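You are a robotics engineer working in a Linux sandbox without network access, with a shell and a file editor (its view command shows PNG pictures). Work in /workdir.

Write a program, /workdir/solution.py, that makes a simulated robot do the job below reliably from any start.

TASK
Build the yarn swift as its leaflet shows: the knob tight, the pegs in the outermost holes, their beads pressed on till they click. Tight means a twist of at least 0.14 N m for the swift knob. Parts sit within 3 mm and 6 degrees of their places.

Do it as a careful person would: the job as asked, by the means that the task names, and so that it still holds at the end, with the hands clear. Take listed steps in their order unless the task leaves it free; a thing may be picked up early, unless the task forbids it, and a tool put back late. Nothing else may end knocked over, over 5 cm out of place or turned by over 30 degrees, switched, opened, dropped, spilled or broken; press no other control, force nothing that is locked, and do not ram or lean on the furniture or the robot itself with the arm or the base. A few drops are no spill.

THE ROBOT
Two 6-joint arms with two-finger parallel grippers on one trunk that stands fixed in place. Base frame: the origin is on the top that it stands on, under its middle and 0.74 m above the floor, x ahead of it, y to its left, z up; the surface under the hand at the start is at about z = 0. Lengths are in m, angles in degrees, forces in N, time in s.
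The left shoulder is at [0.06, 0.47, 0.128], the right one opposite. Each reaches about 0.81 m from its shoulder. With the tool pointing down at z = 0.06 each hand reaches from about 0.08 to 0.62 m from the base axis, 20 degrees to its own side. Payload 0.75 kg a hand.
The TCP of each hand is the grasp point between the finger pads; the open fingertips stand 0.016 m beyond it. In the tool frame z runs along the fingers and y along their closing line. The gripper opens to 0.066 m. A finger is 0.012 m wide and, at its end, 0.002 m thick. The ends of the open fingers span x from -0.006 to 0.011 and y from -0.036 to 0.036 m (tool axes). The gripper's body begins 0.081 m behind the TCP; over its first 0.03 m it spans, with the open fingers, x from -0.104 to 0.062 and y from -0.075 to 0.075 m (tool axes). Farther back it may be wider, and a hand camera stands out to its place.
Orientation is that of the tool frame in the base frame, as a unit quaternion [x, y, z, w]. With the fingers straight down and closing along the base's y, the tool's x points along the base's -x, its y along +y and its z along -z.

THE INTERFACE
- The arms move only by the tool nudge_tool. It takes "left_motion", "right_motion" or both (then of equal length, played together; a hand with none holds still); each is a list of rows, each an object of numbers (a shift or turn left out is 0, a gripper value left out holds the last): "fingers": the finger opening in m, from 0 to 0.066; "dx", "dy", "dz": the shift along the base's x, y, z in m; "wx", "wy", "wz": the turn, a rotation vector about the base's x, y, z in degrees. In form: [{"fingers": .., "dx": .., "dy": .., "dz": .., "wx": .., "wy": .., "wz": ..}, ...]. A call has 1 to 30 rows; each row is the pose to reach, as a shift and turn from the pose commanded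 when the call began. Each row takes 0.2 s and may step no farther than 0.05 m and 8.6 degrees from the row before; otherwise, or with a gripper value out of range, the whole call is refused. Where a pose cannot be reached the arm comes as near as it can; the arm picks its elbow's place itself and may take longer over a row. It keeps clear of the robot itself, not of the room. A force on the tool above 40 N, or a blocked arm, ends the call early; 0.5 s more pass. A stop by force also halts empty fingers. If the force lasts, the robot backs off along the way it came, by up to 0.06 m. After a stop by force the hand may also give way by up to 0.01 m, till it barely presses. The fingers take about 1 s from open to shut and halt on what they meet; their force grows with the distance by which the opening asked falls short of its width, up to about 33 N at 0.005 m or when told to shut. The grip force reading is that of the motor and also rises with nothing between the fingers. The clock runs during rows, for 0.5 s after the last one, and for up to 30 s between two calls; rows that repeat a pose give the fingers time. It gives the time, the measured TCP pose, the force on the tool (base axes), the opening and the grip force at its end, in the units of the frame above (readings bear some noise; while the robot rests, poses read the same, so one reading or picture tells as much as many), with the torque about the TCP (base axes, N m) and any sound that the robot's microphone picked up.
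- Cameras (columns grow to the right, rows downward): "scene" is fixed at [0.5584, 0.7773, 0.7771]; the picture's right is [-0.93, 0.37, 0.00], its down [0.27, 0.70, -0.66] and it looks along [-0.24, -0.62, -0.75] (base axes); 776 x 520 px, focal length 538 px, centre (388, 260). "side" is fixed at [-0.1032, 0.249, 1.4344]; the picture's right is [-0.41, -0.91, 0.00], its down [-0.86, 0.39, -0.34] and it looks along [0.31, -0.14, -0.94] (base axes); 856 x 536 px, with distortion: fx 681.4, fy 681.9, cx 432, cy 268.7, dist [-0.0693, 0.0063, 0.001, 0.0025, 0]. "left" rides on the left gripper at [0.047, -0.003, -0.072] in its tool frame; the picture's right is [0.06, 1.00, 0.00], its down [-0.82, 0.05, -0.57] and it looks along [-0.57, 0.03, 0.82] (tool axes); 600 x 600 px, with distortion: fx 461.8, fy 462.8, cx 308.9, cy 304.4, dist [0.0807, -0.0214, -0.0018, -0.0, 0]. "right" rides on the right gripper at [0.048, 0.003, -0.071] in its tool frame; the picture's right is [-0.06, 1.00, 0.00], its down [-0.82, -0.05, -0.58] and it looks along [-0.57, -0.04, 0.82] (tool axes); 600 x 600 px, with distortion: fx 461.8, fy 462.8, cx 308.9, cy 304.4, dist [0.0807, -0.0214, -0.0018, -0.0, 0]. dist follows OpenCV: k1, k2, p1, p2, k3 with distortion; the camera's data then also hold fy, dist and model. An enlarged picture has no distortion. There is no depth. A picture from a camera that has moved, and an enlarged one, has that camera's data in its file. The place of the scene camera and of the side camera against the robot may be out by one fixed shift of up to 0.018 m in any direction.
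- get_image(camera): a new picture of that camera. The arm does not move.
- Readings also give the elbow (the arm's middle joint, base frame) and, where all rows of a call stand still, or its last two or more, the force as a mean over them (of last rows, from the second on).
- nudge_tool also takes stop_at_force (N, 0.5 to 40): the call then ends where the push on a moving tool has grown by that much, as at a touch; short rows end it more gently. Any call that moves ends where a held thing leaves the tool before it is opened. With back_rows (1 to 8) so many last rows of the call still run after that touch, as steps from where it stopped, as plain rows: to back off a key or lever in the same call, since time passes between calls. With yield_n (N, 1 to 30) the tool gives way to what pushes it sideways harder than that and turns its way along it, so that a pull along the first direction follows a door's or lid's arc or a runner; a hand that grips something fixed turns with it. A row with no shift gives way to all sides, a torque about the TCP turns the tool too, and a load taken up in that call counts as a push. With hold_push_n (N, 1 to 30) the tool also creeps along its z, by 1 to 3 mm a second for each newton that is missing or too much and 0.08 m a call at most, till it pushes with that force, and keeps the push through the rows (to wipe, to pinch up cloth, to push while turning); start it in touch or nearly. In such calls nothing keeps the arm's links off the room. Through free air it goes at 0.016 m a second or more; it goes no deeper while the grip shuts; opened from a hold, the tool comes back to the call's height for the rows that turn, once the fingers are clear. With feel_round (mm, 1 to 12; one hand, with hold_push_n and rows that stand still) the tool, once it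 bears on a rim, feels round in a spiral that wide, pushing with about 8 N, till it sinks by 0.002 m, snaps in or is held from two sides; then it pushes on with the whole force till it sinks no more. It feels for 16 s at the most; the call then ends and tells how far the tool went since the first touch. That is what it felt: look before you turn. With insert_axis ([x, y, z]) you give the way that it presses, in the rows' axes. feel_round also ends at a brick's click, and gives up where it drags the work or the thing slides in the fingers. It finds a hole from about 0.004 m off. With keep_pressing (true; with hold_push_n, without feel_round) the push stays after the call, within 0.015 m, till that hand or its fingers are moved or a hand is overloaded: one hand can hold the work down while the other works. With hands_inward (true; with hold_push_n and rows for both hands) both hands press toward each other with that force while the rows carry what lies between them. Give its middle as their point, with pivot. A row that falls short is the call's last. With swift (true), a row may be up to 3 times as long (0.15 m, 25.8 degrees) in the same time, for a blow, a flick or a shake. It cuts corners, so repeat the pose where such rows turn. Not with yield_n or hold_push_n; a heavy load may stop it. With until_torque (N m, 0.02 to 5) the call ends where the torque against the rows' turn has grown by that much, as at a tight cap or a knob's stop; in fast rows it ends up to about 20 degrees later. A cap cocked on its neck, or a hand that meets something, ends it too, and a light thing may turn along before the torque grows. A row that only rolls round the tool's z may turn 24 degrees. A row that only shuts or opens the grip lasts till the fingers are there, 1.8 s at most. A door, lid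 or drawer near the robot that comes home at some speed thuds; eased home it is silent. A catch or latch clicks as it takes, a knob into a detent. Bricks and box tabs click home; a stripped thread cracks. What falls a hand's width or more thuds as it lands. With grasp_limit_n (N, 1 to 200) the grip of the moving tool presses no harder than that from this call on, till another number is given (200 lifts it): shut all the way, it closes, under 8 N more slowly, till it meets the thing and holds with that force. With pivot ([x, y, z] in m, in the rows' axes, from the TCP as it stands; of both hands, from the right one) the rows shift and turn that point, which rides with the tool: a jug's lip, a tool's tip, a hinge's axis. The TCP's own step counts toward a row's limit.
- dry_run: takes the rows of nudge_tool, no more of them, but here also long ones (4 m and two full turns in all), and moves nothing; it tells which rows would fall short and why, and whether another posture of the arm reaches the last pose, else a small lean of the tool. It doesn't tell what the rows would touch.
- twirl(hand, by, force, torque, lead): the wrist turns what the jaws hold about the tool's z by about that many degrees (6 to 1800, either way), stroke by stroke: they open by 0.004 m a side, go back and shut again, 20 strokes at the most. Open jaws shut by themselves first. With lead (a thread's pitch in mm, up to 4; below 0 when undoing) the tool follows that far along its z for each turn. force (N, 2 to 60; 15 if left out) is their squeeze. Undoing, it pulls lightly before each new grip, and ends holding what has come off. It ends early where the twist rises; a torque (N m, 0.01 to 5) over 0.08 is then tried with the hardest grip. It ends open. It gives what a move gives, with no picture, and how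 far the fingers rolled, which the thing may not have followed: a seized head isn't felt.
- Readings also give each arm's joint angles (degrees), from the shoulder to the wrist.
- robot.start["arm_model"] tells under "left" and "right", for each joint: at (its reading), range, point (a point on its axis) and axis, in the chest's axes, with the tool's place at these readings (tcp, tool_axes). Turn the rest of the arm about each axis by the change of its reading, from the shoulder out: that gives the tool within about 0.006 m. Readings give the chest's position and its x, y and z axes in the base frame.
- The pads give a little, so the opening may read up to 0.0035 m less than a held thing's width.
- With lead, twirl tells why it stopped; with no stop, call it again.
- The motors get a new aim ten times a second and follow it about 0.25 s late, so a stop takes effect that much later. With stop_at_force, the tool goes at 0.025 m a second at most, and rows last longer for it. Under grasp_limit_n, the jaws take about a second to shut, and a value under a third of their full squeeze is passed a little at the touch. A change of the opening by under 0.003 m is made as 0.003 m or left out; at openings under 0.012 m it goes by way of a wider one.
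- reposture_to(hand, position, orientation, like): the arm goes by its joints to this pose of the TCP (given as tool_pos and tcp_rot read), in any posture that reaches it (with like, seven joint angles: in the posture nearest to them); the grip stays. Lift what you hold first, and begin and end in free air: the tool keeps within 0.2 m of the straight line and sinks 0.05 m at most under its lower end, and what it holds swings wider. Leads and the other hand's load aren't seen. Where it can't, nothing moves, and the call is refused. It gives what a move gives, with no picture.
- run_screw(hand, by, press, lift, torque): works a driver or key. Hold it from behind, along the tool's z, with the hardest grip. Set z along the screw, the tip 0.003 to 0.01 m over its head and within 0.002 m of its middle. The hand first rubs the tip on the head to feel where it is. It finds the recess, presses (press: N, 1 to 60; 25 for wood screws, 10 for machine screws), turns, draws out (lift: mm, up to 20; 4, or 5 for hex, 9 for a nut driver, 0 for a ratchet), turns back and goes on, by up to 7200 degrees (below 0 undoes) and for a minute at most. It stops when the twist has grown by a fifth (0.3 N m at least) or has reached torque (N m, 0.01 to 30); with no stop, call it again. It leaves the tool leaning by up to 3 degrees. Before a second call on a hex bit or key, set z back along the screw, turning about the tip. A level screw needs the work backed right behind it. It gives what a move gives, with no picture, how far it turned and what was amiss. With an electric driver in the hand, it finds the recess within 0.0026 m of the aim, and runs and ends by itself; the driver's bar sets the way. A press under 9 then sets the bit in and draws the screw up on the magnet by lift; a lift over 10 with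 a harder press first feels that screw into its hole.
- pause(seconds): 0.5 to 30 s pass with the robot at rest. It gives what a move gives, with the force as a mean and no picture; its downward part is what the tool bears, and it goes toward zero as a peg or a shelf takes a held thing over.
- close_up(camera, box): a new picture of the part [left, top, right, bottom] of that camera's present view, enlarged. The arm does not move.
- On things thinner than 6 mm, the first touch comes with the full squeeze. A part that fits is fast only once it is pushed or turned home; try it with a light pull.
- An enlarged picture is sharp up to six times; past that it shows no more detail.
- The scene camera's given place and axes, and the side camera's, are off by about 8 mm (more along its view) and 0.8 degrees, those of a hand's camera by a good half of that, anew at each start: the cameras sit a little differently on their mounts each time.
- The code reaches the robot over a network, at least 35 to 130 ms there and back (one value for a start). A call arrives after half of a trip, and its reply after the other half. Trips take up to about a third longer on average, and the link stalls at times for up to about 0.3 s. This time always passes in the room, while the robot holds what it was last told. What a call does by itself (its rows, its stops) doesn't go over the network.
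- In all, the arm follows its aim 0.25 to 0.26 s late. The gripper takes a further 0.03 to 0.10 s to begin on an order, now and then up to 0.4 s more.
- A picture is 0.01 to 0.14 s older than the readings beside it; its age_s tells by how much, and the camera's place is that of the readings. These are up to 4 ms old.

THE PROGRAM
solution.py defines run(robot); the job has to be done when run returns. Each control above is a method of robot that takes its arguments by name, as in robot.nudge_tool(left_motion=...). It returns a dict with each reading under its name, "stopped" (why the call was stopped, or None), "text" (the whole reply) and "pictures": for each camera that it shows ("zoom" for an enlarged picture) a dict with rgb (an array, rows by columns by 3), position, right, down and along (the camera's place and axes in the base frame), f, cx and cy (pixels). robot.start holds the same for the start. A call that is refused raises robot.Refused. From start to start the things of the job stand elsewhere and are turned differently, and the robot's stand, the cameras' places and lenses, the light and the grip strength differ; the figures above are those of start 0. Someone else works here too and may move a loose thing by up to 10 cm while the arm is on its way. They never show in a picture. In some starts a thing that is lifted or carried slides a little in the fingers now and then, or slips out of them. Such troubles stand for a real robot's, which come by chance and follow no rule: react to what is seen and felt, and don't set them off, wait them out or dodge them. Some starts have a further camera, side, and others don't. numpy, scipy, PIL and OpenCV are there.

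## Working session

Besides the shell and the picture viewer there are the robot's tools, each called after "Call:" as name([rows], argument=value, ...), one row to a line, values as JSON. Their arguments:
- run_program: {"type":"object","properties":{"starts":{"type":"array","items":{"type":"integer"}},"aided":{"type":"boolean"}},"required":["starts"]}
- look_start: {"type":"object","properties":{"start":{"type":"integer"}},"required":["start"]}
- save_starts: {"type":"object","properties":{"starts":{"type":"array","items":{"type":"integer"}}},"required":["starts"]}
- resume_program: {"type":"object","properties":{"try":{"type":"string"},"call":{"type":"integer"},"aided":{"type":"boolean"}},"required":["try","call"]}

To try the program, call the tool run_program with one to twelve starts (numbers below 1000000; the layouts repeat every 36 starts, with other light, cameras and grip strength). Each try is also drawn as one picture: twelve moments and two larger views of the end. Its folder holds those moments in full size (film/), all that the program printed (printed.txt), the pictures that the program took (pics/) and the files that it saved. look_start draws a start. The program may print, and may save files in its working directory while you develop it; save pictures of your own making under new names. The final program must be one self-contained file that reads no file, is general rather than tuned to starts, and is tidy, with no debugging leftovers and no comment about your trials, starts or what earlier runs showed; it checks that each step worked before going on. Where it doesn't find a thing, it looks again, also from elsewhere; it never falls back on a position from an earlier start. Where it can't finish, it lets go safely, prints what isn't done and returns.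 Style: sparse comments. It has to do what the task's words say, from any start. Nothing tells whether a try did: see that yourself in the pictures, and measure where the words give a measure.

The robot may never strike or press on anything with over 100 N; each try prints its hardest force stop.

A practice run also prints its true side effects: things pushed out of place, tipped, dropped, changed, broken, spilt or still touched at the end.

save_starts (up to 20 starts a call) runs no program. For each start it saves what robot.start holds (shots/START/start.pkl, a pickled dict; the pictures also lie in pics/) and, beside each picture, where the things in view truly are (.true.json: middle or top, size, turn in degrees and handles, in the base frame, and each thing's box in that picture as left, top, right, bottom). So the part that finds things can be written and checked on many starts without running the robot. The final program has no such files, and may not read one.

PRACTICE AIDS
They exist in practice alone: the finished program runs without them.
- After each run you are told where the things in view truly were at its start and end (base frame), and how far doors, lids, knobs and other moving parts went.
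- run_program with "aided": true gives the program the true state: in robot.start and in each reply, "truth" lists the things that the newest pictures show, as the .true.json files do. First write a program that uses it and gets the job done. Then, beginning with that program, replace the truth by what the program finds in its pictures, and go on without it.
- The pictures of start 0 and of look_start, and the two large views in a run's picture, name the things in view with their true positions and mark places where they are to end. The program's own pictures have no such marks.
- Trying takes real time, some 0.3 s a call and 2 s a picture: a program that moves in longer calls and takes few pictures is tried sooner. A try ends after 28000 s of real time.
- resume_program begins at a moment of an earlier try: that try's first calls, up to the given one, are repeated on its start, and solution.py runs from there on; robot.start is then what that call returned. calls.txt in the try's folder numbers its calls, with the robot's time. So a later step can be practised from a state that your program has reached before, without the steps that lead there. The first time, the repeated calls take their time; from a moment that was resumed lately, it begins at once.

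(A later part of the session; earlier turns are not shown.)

```bash
cd /workdir; cat src/b_shapes.py
```

```text
class Shape:
    """A solid with its origin in the middle of its underside."""
    colour, height, radius, plain = '', 0, 0, .5

    def paint(self, P):
        return np.full(len(P), list(COLOURS).index(self.colour))

    def entry(self, origin, directions):
        """How far along each ray the solid is first met; infinite for a miss."""
        middle, reach = UP * self.height / 2, np.hypot(self.radius, self.height / 2)
        nearest = directions @ (middle - origin)
        t = nearest[:, None] + np.linspace(-reach, reach, int(np.clip(reach / .0008, 30, 130)))
        hit = self.inside(origin + directions[:, None] * t[..., None]) & (t > 0)
        return np.where(hit, t, np.inf).min(1)


class Turned(Shape):
    def __init__(self, colour, millimetres, plain=.5):
        self.colour, self.profile, self.plain = colour, np.array(millimetres) / 1000, plain
        self.radius, self.height = self.profile.max(0)
        self.outer = self.profile[:self.profile[:, 1].argmax() + 1]

    def inside(self, P, skin=.0004):
        z = P[..., 2]
        r = np.interp(z, self.outer[:, 1] + np.arange(len(self.outer)) * 1e-9, self.outer[:, 0])
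        return (z > self.outer[0, 1] + skin) & (z < self.height - skin) & (np.hypot(P[..., 0], P[..., 1]) < r - skin)

    def edges(self, eye, step):
        """Points and tangents of the outline and the sharp edges that face the eye."""
        profile, runs = self.profile, np.diff(self.profile, axis=0)
        normals = unit(runs[:, ::-1] * [1, -1])
        away, toward = norm(eye[:2]), np.arctan2(eye[1], eye[0])
        points, tangents = [], []
        for i, (r, z) in enumerate(profile[1:-1], 1):
            a = np.linspace(0, 2 * np.pi, int(np.clip(2 * np.pi * r / step, 14, 200)), endpoint=False)
            below, above = (normals[j, 0] * (away * np.cos(a) - r) + normals[j, 1] * (eye[2] - z) > 0 for j in (i - 1, i))
            convex, sharp = normals[i - 1] @ runs[i] < 0, normals[i - 1] @ normals[i] < .8
            a = a[(below != above) & convex | below & above & sharp] + toward
            points.append(np.c_[r * np.cos(a), r * np.sin(a), np.full(len(a), z)])
            tangents.append(np.c_[-np.sin(a), np.cos(a), 0 * a])
        for (r, z), run, normal in zip(profile, runs, normals):
            k = (normal[0] * r - normal[1] * (eye[2] - z)) / (normal[0] * away + 1e-12)
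            n = int(norm(run) / step + .5)
            if run[1] > 0 and abs(k) < 1 and n:
                for a in toward + np.arccos(k), toward - np.arccos(k):
                    lift = np.array([[np.cos(a), np.sin(a), 0], UP])
                    points.append(([r, z] + run * (np.arange(n)[:, None] + .5) / n) @ lift)
                    tangents.append(np.tile(unit(run @ lift), (n, 1)))
        return np.vstack(points), np.vstack(tangents)

    @lru_cache
    def balls(self):
        z = np.linspace(self.outer[0, 1] + .004, self.height - .004, int(self.height / .009) + 1)
        r = np.interp(z, self.outer[:, 1], self.outer[:, 0])
        return np.array([[*(max(b - .006, 0) * heading(a)[:2]), h, min(b, .006)] for h, b in zip(z, r)
                         for a in np.linspace(0, 360, int(b / .0025) if b > .008 else 1, endpoint=False)])


class Bead(Shape):
    colour, height, radius = 'yellow', .024, .0131
    middle = UP * .012

    def inside(self, P, skin=.0004):
        return (norm(P - self.middle) < self.radius - skin) & (P[..., 2] > skin)

    def edges(self, eye, step):
        sight, k = unit(eye - self.middle), self.radius / norm(eye - self.middle)
        u = unit(np.cross(sight, [.3, .9, .1]))
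        v = np.cross(sight, u)
        a = np.linspace(0, 2 * np.pi, int(np.clip(2 * np.pi * self.radius / step, 14, 200)), endpoint=False)[:, None]
        P = self.middle + self.radius * (k * sight + np.sqrt(1 - k * k) * (np.cos(a) * u + np.sin(a) * v))
        return P[P[:, 2] > 0], (np.cos(a) * v - np.sin(a) * u)[P[:, 2] > 0]

    def balls(self):
        return np.array([[*self.middle, self.radius]])


class Bar(Shape):
    """An arm of the cross, along its x axis."""
    colour, height, radius, width = 'wood', .016, .165, .028
    NOTCH, BAND, HOLES = .0142, (.0404, .0745), (.09, .12, .15)

    def __init__(self, band, notch_up):
        self.band, self.notch_up = band, notch_up
        L, W, H, N = self.radius, self.width / 2, self.height, self.NOTCH
        floor, roof = (0, H / 2) if notch_up else (H / 2, H)
        lines = []
        for x in 1, -1:
            for y in 1, -1:
                side = (0, y, 0)
                lines += [((x * N, y * W, H), (x * L, y * W, H), UP, side), ((x * N, y * W, 0), (x * L, y * W, 0), -UP, side),
                          ((0, y * W, roof), (x * N, y * W, roof), UP, side), ((0, y * W, floor), (x * N, y * W, floor), -UP, side),
                          ((x * L, y * W, 0), (x * L, y * W, H), (x, 0, 0), side)]
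                lines += [((x * b, y * W, 0), (x * b, y * W, H), side, side) for b in self.BAND]
            lines += [((x * L, -W, H), (x * L, W, H), UP, (x, 0, 0)), ((x * L, -W, 0), (x * L, W, 0), -UP, (x, 0, 0))]
            lines += [((x * b, -W, z), (x * b, W, z), up, up) for b in self.BAND for z, up in ((H, UP), (0, -UP))]
            lines += [((x * N, -W, H * notch_up), (x * N, W, H * notch_up), UP if notch_up else -UP, (-x, 0, 0))]
        self.lines = np.array(lines, float)
        self.holes = [(0, roof, .00415), (0, floor, .00415)] + [(x * h, H - .0003, .00505) for x in (1, -1) for h in self.HOLES]

    def paint(self, P):
        banded = (abs(P[:, 0]) > self.BAND[0]) & (abs(P[:, 0]) < self.BAND[1])
        return np.where(banded, list(COLOURS).index(self.band), list(COLOURS).index('wood'))

    def inside(self, P, skin=.0004):
        x, y, z = abs(P[..., 0]), abs(P[..., 1]), P[..., 2] - self.height / 2
        notch = (x < self.NOTCH + skin) & ((z if self.notch_up else -z) > -skin)
        return (x < self.radius - skin) & (y < self.width / 2 - skin) & (abs(z) < self.height / 2 - skin) & ~notch

    def edges(self, eye, step):
        points, tangents = [], []
        for a, b, one, other in self.lines:
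            facing = (eye - a) @ one > 0, (eye - a) @ other > 0
            n = int(norm(b - a) / step + .5)
            if n and (facing[0] != facing[1] or facing[0] and one @ other > 0):
                points.append(a + (b - a) * (np.arange(n)[:, None] + .5) / n)
                tangents.append(np.tile(unit(b - a), (n, 1)))
        a = np.arange(14) * np.pi / 7
        for x, z, r in self.holes:
            points.append(np.c_[x + r * np.cos(a), r * np.sin(a), np.full(14, z)])
            tangents.append(np.c_[-np.sin(a), np.cos(a), 0 * a])
        return np.vstack(points), np.vstack(tangents)

    @lru_cache
    def balls(self):
        return np.array([[x, y, .008, .009] for x in np.linspace(-.157, .157, 27) for y in (-.006, .006)])


# Brightness, red against blue and green against both, as logarithms over the table's colour; then their spreads.
COLOURS = {
    'table': (0, 0, 0, .2, .05, .025),
    'green': (-.5, .14, .15, .22, .06, .035),
    'wood': (-.15, .85, .03, .25, .12, .025),
    'yellow': (-.28, 1.36, .32, .28, .17, .06),
    'purple': (-.5, .3, -.42, .22, .08, .08),
    'white': (.25, .33, 0, .2, .06, .025),
    'teal': (-.37, -.49, .35, .25, .22, .1),
    'orange': (-.2, 1.24, -.08, .25, .14, .03),
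    'brown': (-.62, .89, -.01, .16, .07, .02),
    'black': (-1.2, .24, -.01, .35, .08, .03),
}

SHAPES = {
    'foot': Turned('green', [(0, 0), (65, 1.2), (65, 9.2), (62, 11), (26, 17), (22.8, 21.7), (3.9, 22), (3.9, 116.5),
                             (2.8, 118), (0, 118)]),
    'column': Turned('wood', [(0, 0), (20, 0), (20, 8), (14, 16), (14, 34), (20, 42), (20, 50), (4.15, 50), (4.15, 49)]),
    'ring': Turned('white', [(0, 0), (19.8, .2), (19.9, 8.7), (4.15, 9), (4.15, 8)]),
    'teal arm': Bar('teal', True),
    'orange arm': Bar('orange', False),
    'collar': Turned('yellow', [(0, 0), (11.6, 0), (11.9, 8.4), (4.15, 9), (4.15, 8)]),
    'knob': Turned('purple', [(0, 0), (16.2, 0), (16.8, 3), (16.8, 17), (14.3, 20), (0, 20)], .27),
    'peg': Turned('wood', [(0, 11), (8, 11), (8, 19), (7, 23), (7, 81), (4, 81), (4, 88), (3.3, 89), (0, 89)]),
    'bead': Bead(),
}
PEG_WITH_TENON = Turned('wood', [(0, 0), (4.2, 0), (4.9, 1), (4.9, 11), *SHAPES['peg'].profile[1:] * 1000])

# Where a part is held: its width there, the height on the part and how far beyond the TCP the pads touch.
Hold = namedtuple('Hold', 'width height bite')
HOLDS = {
    'foot': Hold(.008, .056, .01), 'column': Hold(.04, .005, .0125), 'ring': Hold(.04, .005, .0125),
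    'teal arm': Hold(.028, .005, .0125), 'orange arm': Hold(.028, .012, .01), 'collar': Hold(.024, .005, .0125),
    'knob': Hold(.033, .01, .009), 'peg': Hold(.014, .034, .01), 'bead': Hold(.026, .012, .007),
}
BAR_ON_EDGE = Hold(.016, .008, .016)
# The parts on the spindle in their order, and the heights of their undersides.
SEATS = {'column': .022, 'ring': .072, 'teal arm': .081, 'orange arm': .081, 'collar': .097, 'knob': .107}
KIT = {**dict.fromkeys(SEATS, 1), 'peg': 4, 'bead': 4}


class Part:
    def __init__(self, kind, p, R=None):
        self.kind, self.shape, self.hold = kind, SHAPES[kind], HOLDS[kind]
        self.is_bar = isinstance(self.shape, Bar)
        self.p, self.R = np.array(p, float), np.eye(3) if R is None else R
        self.tries, self.lost, self.unsure = 0, False, False

    def world(self, P):
        return P @ self.R.T + self.p

    def local(self, X):
        return (X - self.p) @ self.R

    def middle(self):
        return self.world(UP * self.shape.height / 2)

    def fallen(self):
        return tilt_of(self.R) > 25

    def moved(self, shift):
        part = copy(self)
        part.p = self.p + shift
        return part

    def lay(self, spot, toward, tilt):
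        """Rests the part on the table, with its axis tilted toward a bearing."""
        self.shape = PEG_WITH_TENON if self.kind == 'peg' else self.shape
        self.hold = BAR_ON_EDGE if self.is_bar and tilt == 90 else HOLDS[self.kind]
        self.R, half = align(self.R[:, 2], rot_z(toward) @ rot_y(tilt) @ UP) @ self.R, self.shape.height / 2
        aside = Bar.width / 2 if self.is_bar else self.shape.radius
        self.p = spot * FLAT + UP * (aside if tilt % 180 else half) - self.R[:, 2] * half
        return self

    def rolls(self):
        """A bar as it would lie on each of its four faces."""
        bars = [copy(self).shift(self.middle(), np.r_[0, 0, 0, angle * self.R[:, 0]]) for angle in range(0, 360, 90)]
        return [bar.lay(self.middle(), bearing(bar.R[:, 2]), 90 * round(tilt_of(bar.R) / 90)) for bar in bars]

    def shift(self, pivot, motion):
        R = turn(motion[3:])
        self.p, self.R = pivot + R @ (self.p - pivot) + motion[:3], R @ self.R
        return self

    def balls(self):
        balls = self.shape.balls()
        return np.c_[self.world(balls[:, :3]), balls[:, 3]]
```

```bash
cd /workdir; cat src/c_view.py
```

```text
def finger_corners(gap, side):
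    """Corners of a hull around one finger, in tool axes."""
    rings = ((.0165, -.0035, .008, 0, .002), (-.035, -.024, .025, .004, .026), (-.05, -.028, .028, .005, .027))
    rings = [*np.linspace(*rings[:2], 5), rings[2]]
    return np.array([(x, side * (gap / 2 + y), z) for z, x0, x1, y0, y1 in rings for x in (x0, x1) for y in (y0, y1)])


class View:
    """A hand camera's picture, placed by the arm's present calibration."""

    def __init__(self, arm, picture, screens=()):
        self.arm, self.gap, self.screens = arm, arm.read('finger_gap'), screens
        R = camera_axes(picture) @ arm.mount[1].T
        self.q = arm.unchain(picture['position'] - R @ arm.mount[0], R)
        self.f = np.array([picture['f'], picture.get('fy', picture['f'])], float)
        self.centre = np.array([picture['cx'], picture['cy']]) - .5
        self.distortion = np.array(picture.get('dist', np.zeros(5)), float)
        self.rgb = np.asarray(picture['rgb'])[..., :3]
        self.size = np.array(self.rgb.shape[1::-1])
        self.place()
        self.table = self.table_colour() if arm.table_colour is None else arm.table_colour
        self.cache = {}

    def place(self, fingers=(1, -1)):
        """Takes the camera's pose from the calibration, and masks these fingers and the screens."""
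        self.p, self.R = self.arm.camera(self.q)
        p, R = self.arm.pose(self.q)
        mask = np.zeros(self.rgb.shape[:2], np.uint8)
        for corners in [finger_corners(self.gap, side) @ R.T + p for side in fingers] + [
                box for box in self.screens if ((box - self.p) @ self.R[:, 2]).min() > .02]:
            cv2.fillConvexPoly(mask, cv2.convexHull(np.clip(self.project(corners), -5000, 5000).astype(np.int32)), 1)
        margin = self.f[0] * (.016 if self.arm.errors.any() else .08)
        self.free = cv2.distanceTransform(1 - mask, cv2.DIST_L2, 3) > margin
        self.free[:3] = self.free[-3:] = self.free[:, :3] = self.free[:, -3:] = False

    def between_fingers(self):
        """This view for what the hand holds: the fingers hide none of it, but their shade turns wood brown."""
        view, classes = copy(self), self.classes.copy()
        classes[..., list(COLOURS).index('wood')] += classes[..., list(COLOURS).index('brown')]
        view.cache = {**self.cache, 'classes': classes}
        view.place(())
        return view

    def table_colour(self):
        X = np.mgrid[0:.5:.01, -.5:.5:.01, 0:1].reshape(3, -1).T
        u = self.project(X)
        rgb = self.at(self.rgb, u)[self.at(self.free, u)].astype(float) + 1
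        if len(rgb) < 20:
            rgb = self.rgb[self.free][::50].astype(float) + 1
        blueness = rgb[:, 2] / rgb[:, 0]
        usual = np.median(blueness[blueness >= np.median(blueness) * .9])
        return np.median(rgb[abs(np.log(blueness / usual)) <= .08], axis=0)

    def project(self, X):
        C = (X - self.p) @ self.R
        depth = np.maximum(C[..., 2], 1e-3)
        x, y = C[..., 0] / depth, C[..., 1] / depth
        k1, k2, p1, p2, k3 = self.distortion
        r = np.minimum(x * x + y * y, 1.2)
        g = 1 + r * (k1 + r * (k2 + r * k3))
        near = r < 1.2
        return np.stack([x * g + near * (2 * p1 * x * y + p2 * (r + 2 * x * x)),
                         y * g + near * (2 * p2 * x * y + p1 * (r + 2 * y * y))], -1) * self.f + self.centre

    def at(self, image, u):
        i = np.clip(np.rint(u), 0, self.size - 1).astype(int)
        return image[i[..., 1], i[..., 0]]

    def sees(self, X):
        return self.at(self.free, self.project(X))

    def tones(self):
        logs = np.log((cv2.GaussianBlur(self.rgb.astype(np.float32), (0, 0), 1) + 8) / np.float32(self.table + 8))
        return logs @ np.float32([[1 / 3, 1, -.5], [1 / 3, 0, 1], [1 / 3, -1, -.5]])

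    @property
    def classes(self):
        """For each pixel, how likely each of COLOURS is, from 0 to 255."""
        if 'classes' not in self.cache:
            tones = self.tones()
            fits = np.dstack([(1 + (((tones - c[:3]) / c[3:]) ** 2).sum(2) / 5) ** -4 / c[3:].prod()
                              for c in np.float32(list(COLOURS.values()))])
            self.cache['classes'] = (255 * fits / (fits.sum(2, keepdims=True) + .3)).astype(np.uint8)
        return self.cache['classes']

    def share(self, colour, u):
        return self.at(self.classes[..., list(COLOURS).index(colour)], u) / 255

    @property
    def contrast(self):
        if 'contrast' not in self.cache:
            rgb = cv2.GaussianBlur(self.rgb.astype(np.float32), (0, 0), .8) / np.float32(self.table)
            self.cache['contrast'] = rgb @ np.float32([[1 / 3, 1.5, -1.5], [1 / 3, 0, 3], [1 / 3, -1.5, -1.5]])
        return self.cache['contrast']

    def nearest_edges(self, u, normals, reach):
        """Offsets along the normals to the most likely edge, and its strength."""
        t = np.arange(-reach - 1.5, reach + 1.6, .5)
        profile = 0
        for aside in -1.5, 0, 1.5:
            w = np.float32(u[:, None] + t[:, None] * normals[:, None] + aside * normals[:, None, ::-1] * [1, -1])
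            profile = profile + cv2.remap(self.contrast, w[..., 0], w[..., 1], cv2.INTER_LINEAR, borderMode=cv2.BORDER_REPLICATE) / 3
        slope = norm(profile[:, 2:] - profile[:, :-2])
        a, b, c, t = slope[:, :-2], slope[:, 1:-1], slope[:, 2:], t[2:-2]
        merit = np.where((b >= a) & (b >= c), np.sqrt(b) * np.exp(-.75 * (t / reach) ** 2), 0)
        best = np.arange(len(u)), merit.argmax(1)
        a, b, c = a[best], b[best], c[best]
        return t[best[1]] + np.clip(.25 * (a - c) / np.minimum(a - 2 * b + c, -1e-6), -.5, .5), b * (merit[best] > 0)

    def hidden(self, X, parts):
        out = np.zeros(len(X), bool)
        rays = unit(X - self.p)
        for part in parts:
            eye, directions = part.local(self.p), rays @ part.R
            middle = UP * part.shape.height / 2 - eye
            close = ~out & (norm(np.cross(directions, middle)) < np.hypot(part.shape.radius, part.shape.height / 2))
            if close.any():
                out[close] = part.shape.entry(eye, directions[close]) < norm(X - self.p)[close] - .0005
        return out

    def outline(self, part, others=(), pixels=6):
        """World points of the part's visible edges, with their tangents."""
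        eye = part.local(self.p)
        P, T = part.shape.edges(eye, norm(eye) / self.f[0] * pixels)
        X, T = part.world(P), T @ part.R.T
        keep = self.sees(X)
        keep[keep] = ~self.hidden(X[keep], {part, *others})
        return X[keep], T[keep]

    def measure(self, part, others, reach):
        """Edge points, how their offsets change as they move, the offsets in pixels and their weights."""
        X, T = self.outline(part, others)
        if not len(X):
            return X, X, np.zeros(0), np.zeros(0)
        u = self.project(X)
        normals = unit(self.project(X + 1e-4 * T) - u)[:, ::-1] * [1, -1]
        offsets, strength = self.nearest_edges(u, normals, reach)
        slopes = np.stack([((self.project(X + d) - u) * normals).sum(1) for d in np.eye(3) * 1e-5], 1) / 1e-5
        return X, slopes, offsets, np.clip((strength - .008) / .04, 0, 1)

    def match(self, part, shifts, others=()):
        """How well the colours inside and outside the outline agree, for each shift of the part."""
        eye = part.local(self.p)
        P, T = part.shape.edges(eye, max(part.shape.radius / 14, .003))
        aside = unit(np.cross(T, P - eye)) * max(.0022, 2.2 * norm(eye) / self.f[0])
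        P = np.vstack([P + aside, P - aside])
        rays = unit(P - eye)
        depth = part.shape.entry(eye, rays)
        on = np.isfinite(depth)
        P[on] = eye + rays[on] * depth[on, None]
        rim = np.tile(on[:len(T)] != on[len(T):], 2)
        rim &= (part.kind != 'foot') | (P[:, 2] < .015)
        P, on = P[rim], on[rim]
        X = part.world(P)
        u = self.project(X + shifts[:, None])
        seen = self.at(self.free, u) & ~self.hidden(X, set(others) - {part})
        i = np.clip(np.rint(u), 0, self.size - 1).astype(int)
        agree = self.classes[i[..., 1], i[..., 0], part.shape.paint(P)] / 255 * seen
        inner, outer = (agree[:, m].sum(1) / np.maximum(seen[:, m].sum(1), .45 * m.sum() + 1) for m in (on, ~on))
        return inner - outer


def robust(offsets, weights, scale):
    return weights / (1 + (offsets / scale) ** 2) ** 1.5


def fit(views, parts, spread, others=(), pivot=None, axes=np.eye(3), reaches=(7, 4, 2.5, 2)):
    """Moves the parts as one body onto their edges; returns the share of their outline that is met.

    spread is how far they may be from where they are now: shifts, then turns about the pivot, in the given axes.
    """
    pivot = parts[0].p.copy() if pivot is None else pivot
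    basis = np.kron(np.eye(2), axes) * spread
    total, met = np.zeros(6), 0
    for reach in reaches:
        X, slopes, offsets, weights = map(np.concatenate, zip(*[
            view.measure(part, [*parts, *others], reach) for view in views for part in parts]))
        if len(X) < 10:
            return 0
        J = np.c_[slopes, np.radians(np.cross(X - pivot, slopes))] @ basis
        step = np.zeros(6)
        for scale in reach, reach / 2, reach / 3, reach / 4, reach / 4:
            w = robust(offsets - J @ step, weights, scale) / max(.8, reach / 3) ** 2
            step = np.linalg.solve(J.T @ (J * w[:, None]) + np.eye(6), J.T @ (w * offsets) - total)
        for part in parts:
            part.shift(pivot, basis @ step)
        pivot, total = pivot + (basis @ step)[:3], total + step
        met = np.mean((abs(offsets - J @ step) < 1) * (weights > .2))
    return met


def grid(reach, step, axes=np.eye(3)[:2]):
    t = np.arange(-int(reach / step), int(reach / step) + 1) * step
    return np.stack(np.meshgrid(*[t] * len(axes)), -1).reshape(-1, len(axes)) @ axes


def spot_foot(view):
    """The foot as this one view places it, whatever the calibration, or None."""
    green = view.classes[..., list(COLOURS).index('green')] > 100
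    green = cv2.morphologyEx(np.uint8(green & view.free), cv2.MORPH_OPEN, np.ones((5, 5)))
    _, _, stats, centres = cv2.connectedComponentsWithStats(green)
    best, best_match = None, .45
    for area, centre in zip(stats[1:, 4], centres[1:]):
        ray = unit(view.R @ np.r_[(centre - view.centre) / view.f, 1])
        distance = (.012 - view.p[2]) / min(ray[2], -.1)
        if distance > .8 or not .3 < area / (np.pi * (.065 * view.f[0] / distance) ** 2 * max(-ray[2], .1)) < 2.5:
            continue
        foot = Part('foot', view.p + ray * distance - .012 * UP)
        shifts = (grid(.04, .004)[:, None] + grid(.16 * distance, .02 * distance, ray[None])).reshape(-1, 3)
        scores = view.match(foot, shifts)
        if scores.max() > best_match:
            foot.p += shifts[scores.argmax()]
            best, best_match = foot, scores.max()
    if best and fit([view], [best], [.02, .02, .02, 5, 5, 0], reaches=(9, 7, 5, 3, 2)) > .45:
        return best
    return None


def calibrate_roughly(arms, sightings):
    """Finds the arms' errors from views of the foot; returns the foot."""
    middle = np.median([foot.p[:2] for _, foot in sightings], axis=0)
    seen = [(view, (foot.p - view.p) @ view.R, foot.R[:, 2] @ view.R) for view, foot in sightings
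            if norm(foot.p[:2] - middle) < .12]

    def misfit(x, scale):
        errors = dict(zip(arms, x[2:].reshape(len(arms), -1) * Arm.ERRORS))
        out = [x[2:]]
        for view, offset, normal in seen:
            p, R = view.arm.camera(view.q, errors[view.arm])
            miss, ray = p + R @ offset - [*x[:2], 0], R @ unit(offset)
            r = np.r_[(miss - .8 * ray * (ray @ miss)) / (.003 * norm(offset)), (R @ normal)[:2] / .015]
            out.append(r * scale / (norm(r) + 1e-9) * np.sqrt(np.log1p(r @ r / scale ** 2)))
        return np.concatenate(out)

    x = np.r_[middle, np.zeros(18 * len(arms))]
    for scale in 20, 4:
        x = least_squares(misfit, x, x_scale='jac', max_nfev=30, args=(scale,)).x
    for arm, errors in zip(arms, x[2:].reshape(len(arms), -1)):
        arm.errors = errors * Arm.ERRORS
    return Part('foot', [*x[:2], 0])


def calibrate(arms, views, parts, reaches):
    """Adjusts the arms' errors and the parts' places on the table to all edges in all views."""
    first = 18 * len(arms)
    size = first + 3 * len(parts)
    for reach in reaches:
        blocks = []
        for view in views:
            view.place()
            moved = [view.arm.camera(view.q, view.arm.errors + d) for d in np.diag(Arm.ERRORS) / 100]
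            twists = 100 * np.array([np.r_[p - view.p, np.radians(turn_of(R @ view.R.T))] for p, R in moved])
            for k, part in enumerate(parts):
                X, slopes, offsets, weights = view.measure(part, parts, reach)
                J = np.zeros((len(X), size))
                a = 18 * arms.index(view.arm)
                J[:, a:a + 18] = -np.c_[slopes, np.cross(X - view.p, slopes)] @ twists.T
                J[:, first + 3 * k:][:, :2] = slopes[:, :2] * .01
                if part.is_bar:
                    J[:, first + 3 * k + 2] = np.radians(np.cross(X - part.p, slopes)[:, 2])
                blocks.append((J, offsets, weights * min(1, (60 / (len(X) + 1)) ** .5)))
        J, offsets, weights = map(np.concatenate, zip(*blocks))
        total = np.r_[np.concatenate([arm.errors / Arm.ERRORS for arm in arms]), np.zeros(size - first)]
        step = np.zeros(size)
        for scale in reach, reach / 2, reach / 3, reach / 4:
            w = robust(offsets - J @ step, weights, scale)
            step = np.linalg.solve(J.T @ (J * w[:, None]) + np.eye(size), J.T @ (w * offsets) - total)
        for arm, d in zip(arms, step[:first].reshape(-1, 18)):
            arm.errors = arm.errors + d * Arm.ERRORS
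        for part, d in zip(parts, step[first:].reshape(-1, 3)):
            part.shift(part.p, np.r_[d[:2] * .01, 0, 0, 0, d[2]])
    for view in views:
        view.place()
    return np.median(abs(offsets - J @ step))
```

```bash
cd /workdir; cat src/d_find.py src/e_plan.py
```

```text
class Table:
    """The table from above: where it is bare, and where the leaflets and the wall stand."""
    CELL = .005

    def __init__(self, views):
        self.cells = np.moveaxis(np.mgrid[-.1:.8:self.CELL, -.7:.7:self.CELL, 0:1][..., 0], 0, -1)
        bare, white, count = np.zeros((3, *self.cells.shape[:2]))
        for view in views:
            u = view.project(self.cells)
            seen = view.at(view.free, u) & (norm(self.cells - view.p) < 3 * view.p[2])
            bare = np.maximum(bare, seen * view.share('table', u))
            white, count = white + seen * view.share('white', u), count + seen
        bare = cv2.morphologyEx(np.uint8(bare > .6), cv2.MORPH_OPEN, np.ones((3, 3)))
        paper = cv2.blur((white / np.maximum(count, 1) > .3) * 1., (7, 7)) > .3
        paper = np.uint8(paper & (bare == 0) & (self.cells[..., 0] > .33))
        paper = cv2.morphologyEx(paper, cv2.MORPH_OPEN, np.ones((7, 15)))
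        self.depth = np.cumsum(np.maximum.accumulate(paper), axis=0) * self.CELL
        _, labels, stats, _ = cv2.connectedComponentsWithStats(bare & (self.depth == 0))
        top = cv2.findNonZero(np.uint8(labels == 1 + stats[1:, 4].argmax()))
        self.top = cv2.fillConvexPoly(np.zeros_like(bare), cv2.convexHull(top), 1) & (self.depth < .012)
        self.room = cv2.distanceTransform(self.top, cv2.DIST_L2, 5) * self.CELL
        self.bare = bare > 0

    def at(self, image, X):
        i = np.rint((X - self.cells[0, 0])[..., :2] / self.CELL).astype(int)
        i = np.clip(i, 0, np.array(image.shape) - 1)
        return image[i[..., 0], i[..., 1]]

    def balls(self, parts):
        """The leaning leaflets, and whatever else covers the table apart from these parts."""
        depth, cells = self.depth[::2, ::4], self.cells[::2, ::4]
        slope = (depth > 0) & (depth < .2)
        leaflets = np.c_[cells[slope][:, :2] + [.008, 0], depth[slope] * 1.37 - .006, np.full(slope.sum(), .01)]
        covered = (self.top > 0) & ~self.bare & (self.depth == 0)
        for part in parts:
            half = part.R[:, 0] * (part.shape.radius - .014) * part.is_bar
            reach = .028 if part.is_bar else part.shape.radius + .014
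            covered &= (segment_distance(self.cells, part.p - half, part.p + half) > reach) | (part.kind == 'peg')
        covered = cv2.erode(np.uint8(covered), np.ones((3, 3)))
        cells = self.cells[::2, ::2][cv2.dilate(covered, np.ones((2, 2)))[::2, ::2] > 0]
        return np.vstack([leaflets, np.c_[cells + .013 * UP, np.full(len(cells), .007)]])


def merit(views, part, others=()):
    """Fits a part that stands on the table; tells from 0 to 1 how well its edges and colours agree."""
    views = [view for view in views if len(view.outline(part, others)[0]) >= 8]
    if not views:
        return 0
    swing = 3 * (part.is_bar or part.fallen() and part.kind != 'bead')
    edges = fit(views, [part], [.004, .004, 0, 0, 0, swing], others, part.middle(), reaches=(6, 4, 3, 2)[not swing:])
    colours = sorted(view.match(part, np.zeros((1, 3)), others)[0] for view in views)
    return edges * max(np.mean(colours[len(colours) // 2:]), 0)


def peaks(places, scores, floor, apart):
    out = []
    for i in np.argsort(-scores):
        if scores[i] < floor:
            break
        if all(norm(places[i] - places[j]) > apart for j in out):
            out.append(i)
    return out


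def round_places(views, models, table):
    """Likely places of a part that rests as one of these models does at the origin."""
    model, cells = models[0], np.mgrid[-.1:.75:.0025, -.7:.7:.0025, 0:1].reshape(3, -1).T
    cells = cells[table.at(table.room, cells) > 0]
    inner = cells + UP * (.012 if model.kind == 'foot' else model.middle()[2] * 1.2)
    total = np.zeros((len(models), len(cells)))
    for view in views:
        coloured = cv2.dilate(view.classes[..., list(COLOURS).index(model.shape.colour)], np.ones((9, 9))) * view.free
        likely = np.flatnonzero((view.at(coloured, view.project(inner)) > 150) & (norm(cells - view.p) < .7))
        tiles = np.floor(cells[likely] / .08) @ [100, 1, 0]
        for tile in np.unique(tiles):
            members = likely[tiles == tile]
            middle = cells[members].mean(0)
            total[:, members] += np.maximum([view.match(m.moved(middle), cells[members] - middle) for m in models], 0) ** 2
    return [models[total[:, i].argmax()].moved(cells[i]) for i in peaks(cells, total.max(0), .2, .02)[:12]]


def bar_places(views, kind, table):
    shape, X = SHAPES[kind], table.cells + UP * Bar.height
    colours, total = 0, 1e-3
    for view in views:
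        u = view.project(X)
        weight = view.at(view.free, u) * view.p[2] ** 4 / norm(X - view.p) ** 6
        colours, total = colours + weight * [view.share(shape.band, u), view.share('wood', u)], total + weight
    band, wood = np.float32(colours / total * table.top)
    around, scores, yaws = grid(.171, table.CELL).reshape(69, 69, 3).transpose(1, 0, 2), [], np.arange(0, 180, 2)
    for yaw in yaws:
        x, y, _ = np.moveaxis(abs(around @ rot_z(yaw)), -1, 0)
        on, banded = (x < shape.radius) & (y < shape.width / 2), (x > Bar.BAND[0]) & (x < Bar.BAND[1])
        scores.append(np.prod([cv2.filter2D(image, -1, np.float32(mask / mask.sum()))
                               for image, mask in ((band, on & banded), (wood, on & ~banded))], axis=0).ravel())
    cells, scores = table.cells.reshape(-1, 3), np.array(scores)
    places = [Part(kind, cells[i], rot_z(yaws[scores[:, i].argmax()])) for i in peaks(cells, scores.max(0), .08, .05)[:3]]
    for place in places:
        fit(views, [place], [.005, .005, 0, 0, 0, 3], reaches=(10, 7))
    return places


def detect(views, wanted, table, known=(), fallen=False):
    """Finds the wanted number of each kind of part on the table, apart from the known ones."""
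    places = []
    for kind in sorted(set(wanted) | ({'bead', 'collar'} if {'bead', 'collar'} & set(wanted) else set())):
        model = Part(kind, .009 * UP * (kind == 'peg'))
        places += bar_places(views, kind, table) if model.is_bar else round_places(views, [model], table)
        if fallen and kind in wanted and kind not in ('foot', 'bead') and not model.is_bar:
            places += round_places(views, [copy(model).lay(0, toward, 90) for toward in range(0, 180, 10)], table)
    for place in places:
        place.score = merit(views, place, known)
    taken = []
    for place in sorted(places, key=lambda place: -place.score):
        if place.score > .18 and all(norm((place.middle() - other.middle())[:2]) > .015 or other.p[2] > .03
                                     for other in [*known, *taken]):
            taken.append(place)
    return [place for kind, count in wanted.items() for place in [t for t in taken if t.kind == kind][:count]]


def find_bore(views, part, others):
    """The direction in which the views show the dark bore of a bead or of the knob, or None."""
    is_bead = part.kind == 'bead'
    ways = unit(np.random.default_rng(0).normal(size=(4000, 3))) if is_bead else np.array([part.R[:, 2], -part.R[:, 2]])
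    across = unit(np.cross(ways, [.3, .9, .1]))
    around = np.array([np.cos(a) * across + np.sin(a) * np.cross(ways, across) for a in np.arange(12) * np.pi / 6])
    scores = np.zeros(len(ways))
    for view in views:
        seen = copy(part)
        if merit([view], seen, others) < .2:
            continue
        centres = seen.middle() + ways * part.shape.height / 2
        light = np.log(cv2.GaussianBlur(view.rgb.max(2), (0, 0), 1) + 10.)
        inner, outer = (view.at(light, view.project(X)) for X in (centres + .0028 * around, centres + .006 * around))
        facing = (unit(view.p - centres) * ways).sum(1)
        darkness = np.percentile(outer, 25, axis=0) - np.percentile(inner, 75, axis=0)
        scores += np.maximum(darkness, 0) * (facing > .35) * view.sees(centres)
    trace('bore', part, score=scores.max(), way=ways[scores.argmax()] / 1000)
    return ways[scores.argmax()] if scores.max() > .25 else None


def end_for_end(part):
    return copy(part).shift(part.middle(), np.r_[0, 0, 0, 0, 0, 180])


def relocate(views, parts, reach, others=(), step=.0015):
    """Shifts parts that stand on the table to where their colours fit best."""
    shifts = grid(reach, step)
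    scores = sum(view.match(part, shifts, [*parts, *others]) for view in views for part in parts)
    best = shifts[np.argmax(scores - .1 * norm(shifts) / reach)]
    for part in parts:
        part.p = part.p + best


def likeliest(views, guesses, shifts, count, others=()):
    """The few guesses whose colours fit best, each moved by its best shift."""
    scores = np.array([sum(view.match(guess, shifts, others) for view in views) - 2 * norm(shifts) for guess in guesses])
    return [guesses[i].moved(shifts[scores[i].argmax()]) for i in np.argsort(-scores.max(1))[:count]]


def fit_load(view, part):
    """Fits the part that the camera's own hand holds, however it has slid; returns the share of its outline met."""
    view, (p, R), shape = view.between_fingers(), view.arm.pose(), part.shape
    pads, long = p + R[:, 2] * part.hold.bite, part.is_bar or shape.height > .04
    usual = len(view.outline(part)[0]) + 1

    def held(guess):
        middle = guess.world(UP * np.clip(guess.local(pads)[2], 0, shape.height))
        ahead, across, along = (middle - pads) @ R
        return abs(across) < .005 and abs(ahead - .002) < shape.radius + .002 and -.012 < along < .008

    def refine(guess, lean, reaches):
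        guess, lean = copy(guess), lean * (part.kind != 'bead')
        fit([view], [guess], [.003, .001 + lean / 3000, .003, lean, lean, part.is_bar], (), pads, R, reaches)
        met = fit([view], [guess], [.002, .001, .002, long, 2 * long, part.is_bar], (), pads, R, (4, 3, 2, 2))
        shown = min(len(view.outline(guess)[0]) / usual, 1)
        return met * shown * held(guess) - .08 * (lean > 0 and not long), guess

    slid, = likeliest([view], [part], grid(.008, .001, R.T[::2]), 1)
    fits = [refine(part, 0, ()), refine(slid, 0, (12, 8, 5)), refine(slid, 3, (14, 9, 6, 4))]
    fits += [refine(guess, 3, (25, 18, 12, 8, 5)) for guess in (part, slid) if long]
    if max(met for met, _ in fits) < shape.plain + .1 * long:
        guesses = [part.moved(depth * R[:, 2]).shift(pads, np.r_[0, 0, 0, angles])
                   for angles in grid(30 * (part.kind != 'bead'), 7.5, R.T[:2]) for depth in np.arange(-.01, shape.height, .01)]
        guesses = likeliest([view], [part, *filter(held, guesses)], grid(.007, .003, R.T), 16)
        fits += [(met - .05, guess) for met, guess in (refine(guess, 6, (25, 18, 12, 8, 5)) for guess in guesses)]
    met, best = max(fits, key=lambda entry: entry[0])
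    part.p, part.R = best.p, best.R
    return met

Placing = namedtuple('Placing', 'cost p R')
Plan = namedtuple('Plan', 'cost arm p R offset')
NOWHERE = Placing(np.inf, None, None)
ANY_TURN, RISES, PITCHES = range(0, 360, 15), (0, .02, .045), (0, -10, -20, -30, -40, 15, 30)


def opening_for(part):
    return min(part.hold.width + .022, OPEN)


def tips_below(point, R):
    """How far the fingertips reach below a point of the hand."""
    return max(R[2] @ (point - (x, 0, .016)) for x in (-.004, .008))


def hover(R):
    """How far above a part the hand can be and still have it in the picture."""
    return .028 if R[2, 0] < -.6 else .045


def best_of(plans):
    return min((plan for plan in plans if plan.cost < np.inf), key=lambda plan: plan.cost, default=None)


class Scene:
    """What stands where, and how the arms get at it."""
    POLE = np.vstack([ball_ring(.03 * UP, .032, .02), ball_line(.06 * UP, .1 * UP, .037, 3),
                      ball_line(.12 * UP, [-.06, 0, .5], .03, 14)])

    def __init__(self, arms):
        self.arms, self.loose, self.swift = arms, [], []
        self.table, self.fixed, self.helper = None, self.POLE, None

    def other(self, arm):
        return self.arms[1 - self.arms.index(arm)]

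    def obstacles(self, arm=None, without=()):
        """Balls around all things, and around the other arm if one is named."""
        held = [a.load for a in self.arms]
        balls = [part.balls() for part in self.loose + self.swift if part not in without and part not in held and not part.lost]
        return np.vstack([self.fixed, *balls, *([self.other(arm).balls()] if arm else [])])

    def upward(self, arm, q, height):
        p, R = arm.pose(q)
        if height < p[2] + .002:
            return [q]
        inward = unit((arm.shoulder - p) * FLAT)
        tops = p * FLAT + height * UP + np.arange(0, .15, .006)[:, None] * inward
        return arm.line(q, next((top for top in tops if arm.solve(top, R)[2] > arm.LOW[2] + 3), tops[0]))

    def route(self, arm, start, goal, gap):
        """The lowest clear way up, across and down, or None."""
        balls, loaded = self.obstacles(arm), arm.load is not None

        def room(q):
            return min(arm.clearance(q, g, balls, loaded) for g in {gap, arm.gap()})

        def lowest(q):
            return arm.point(arm.offset if loaded else .016 * UP, q)[2]

        for margin, graze in (.022, .002), (.012, .002), (.004, .008):
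            for height in np.arange(min(arm.pose(start)[0][2], arm.pose(goal)[0][2]), .37, .015):
                up, down = self.upward(arm, start, height), self.upward(arm, goal, height)
                across = np.linspace(up[-1], down[-1], int(abs(up[-1] - down[-1]).max() / 2.5) + 2)
                if (all(arm.slack(q) > -2 and lowest(q) > .03 and room(q) > margin for q in across) and
                        all(min(map(room, leg)) > min(room(leg[0]) - graze, .003) for leg in (up, down))):
                    return [leg for leg in (up, list(across), down[::-1]) if len(leg) > 1]
        return None

    def rest_pose(self, arm):
        return arm.solve(arm.shoulder * FLAT + .2 * heading(10 * arm.side) + .3 * UP, tool_axes(10 * arm.side))

    def rests(self, arm):
        return norm(arm.pose()[0] - arm.pose(self.rest_pose(arm))[0]) < .04

    def travel(self, arm, goal, fingers=None):
        other = self.other(arm)
        if other is not self.helper and other.load is None and not self.rests(other):
            self.park(other)
        self.drive(arm, goal, fingers)

    def park(self, arm):
        self.drive(arm, self.rest_pose(arm))

    def drive(self, arm, goal, fingers=None):
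        if arm.name in arm.link.adrift:
            arm.sync()
        gap, start = arm.gap() if fingers is None else fingers, arm.joints()
        legs = self.route(arm, start, goal, gap)
        for via in [] if legs else [self.rest_pose(arm) + np.eye(6)[5] * roll for roll in (0, 90, -90)]:
            halves = self.route(arm, start, via, gap), self.route(arm, via, goal, gap)
            if all(halves):
                legs = halves[0] + halves[1]
                break
        if not legs:
            raise Failed(f'no clear way for the {arm.name} arm')
        arm.follow(legs, fingers=fingers)

    def placing(self, arm, X, offset, R, gap, balls, turns=ANY_TURN, rises=RISES, roll=0, loaded=False):
        """The best of these turns about the vertical for a hand whose point at offset is to be at X."""
        best = NOWHERE
        for angle in turns:
            S = rot_z(angle) @ R
            way = [arm.solve(X - S @ offset + rise * UP, S) for rise in rises]
            slack = min(map(arm.slack, way))
            if slack <= 0:
                continue
            # The last degrees of the elbow add hardly any reach.
            slack = min(slack, (min(q[2] for q in way) - arm.LOW[2]) ** 2 / 60)
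            cost = 4 / (slack + 2) + ((way[0][5] - roll) / 130) ** 2 + abs(way[0][3]) / 40
            if cost < best.cost:
                room = min(arm.clearance(q, gap, balls, loaded) for q in way)
                cost += (.01 / room) ** 2 if room > .001 else np.inf
                best = min(best, Placing(cost, X - S @ offset, S), key=lambda placing: placing.cost)
        return best

    def grasp(self, arm, part, pitch, turns, balls):
        """The best of these turns for taking a part with the hand so pitched."""
        R, touch = tool_axes(0, pitch), np.array([.002 * (part.kind != 'knob'), 0, part.hold.bite])
        X = part.world(UP * part.hold.height)
        X[2] = max(X[2], tips_below(touch, R) + .0015)
        cost, p, R = self.placing(arm, X, touch, R, opening_for(part), balls, turns)
        return Plan(cost + abs(pitch) / 12, arm, p, R, None if R is None else (part.p - p) @ R)

    def plan(self, part, balls, target=None, arms=None, rises=RISES, pitches=PITCHES):
        """The best arm and grip to take a standing part from among the balls and bring it to a target, or None."""
        plans, there = [], self.obstacles(without=[part, *self.swift])
        turns = bearing(part.R[:, 0]) + np.array([0, 180]) if part.is_bar else ANY_TURN
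        for arm in arms or self.arms:
            for pitch in pitches:
                if any(plan.cost < abs(pitch) / 12 for plan in plans):
                    continue
                plan = self.grasp(arm, part, pitch, turns, balls)
                if plan.cost < np.inf and target is not None:
                    placing = self.placing(arm, target, plan.offset, tool_axes(0, pitch), opening_for(part), there, rises=rises)
                    plan = plan._replace(cost=plan.cost + placing.cost)
                plans.append(plan)
        return best_of(plans)

    def plan_turn(self, part, arms):
        """A grip for a fallen part from which the hand can turn it as far upright as may be, or None."""
        balls, tilt, plans = self.obstacles(without=[part]), tilt_of(part.R), []
        for arm, pitch, side in product(arms, range(-50, 41, 10), (1, -1)):
            swing = (50 - pitch) * (side < 0) if part.kind == 'peg' else 45 + side * (pitch + 5)
            swing = swing if part.kind == 'bead' else 90 * (swing >= 90)
            plan = self.grasp(arm, part, pitch, ANY_TURN if tilt > 170 else [bearing(side * part.R[:, 2])], balls)
            plans.append(plan._replace(cost=plan.cost + max(tilt - swing, 0) / 6))
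        return best_of(plans)

    def resting(self, arm, spot, tilt):
        """Where the hand rests its load on a spot; one that stays tilted points sideways, to be taken again."""
        axis = tool_axes(0) @ arm.load_axes[:, 2]
        part = copy(arm.load).lay(spot, bearing(axis), tilt)
        R = align(axis, part.R[:, 2]) @ tool_axes(0)
        X = spot + UP * max(part.middle()[2], tips_below(arm.middle(), R) + .001)
        sideways = bearing(spot - arm.shoulder) - bearing(axis) + np.r_[60:121:15, 240:301:15]
        turns = sideways if tilt and not part.is_bar else ANY_TURN
        return self.placing(arm, X, arm.middle(), R, opening_for(part), self.obstacles(arm), turns, loaded=part.is_bar)

    def viewpoint(self, arm, X, aside=0, pitch=0, distance=.26):
        """Joints from which the camera sees X, about as far away and aside from the arm's plane as asked."""
        balls, sight = self.obstacles(), rot_y(-20) @ UP
        choices = [(abs(a - aside) / 30 + abs(b - pitch) / 15 + abs(d - distance) / .06, a, b, d)
                   for a in range(-150, 151, 15) for b in range(-40, 21, 10) for d in np.arange(.14, .43, .04)]
        for _, a, b, d in sorted(choices):
            R = tool_axes(bearing(X - arm.shoulder) + a * arm.side, b)
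            p = X - R @ (arm.mount[0] + d * sight)
            q = arm.solve(p, R)
            if arm.slack(q) > 3 and (p[2] > .06 and arm.clearance(q, OPEN, balls) > .025 if self.table else
                                     p[2] > .19 and .08 < p[0] < .46):
                return q
        raise Failed('no place to look from')
```

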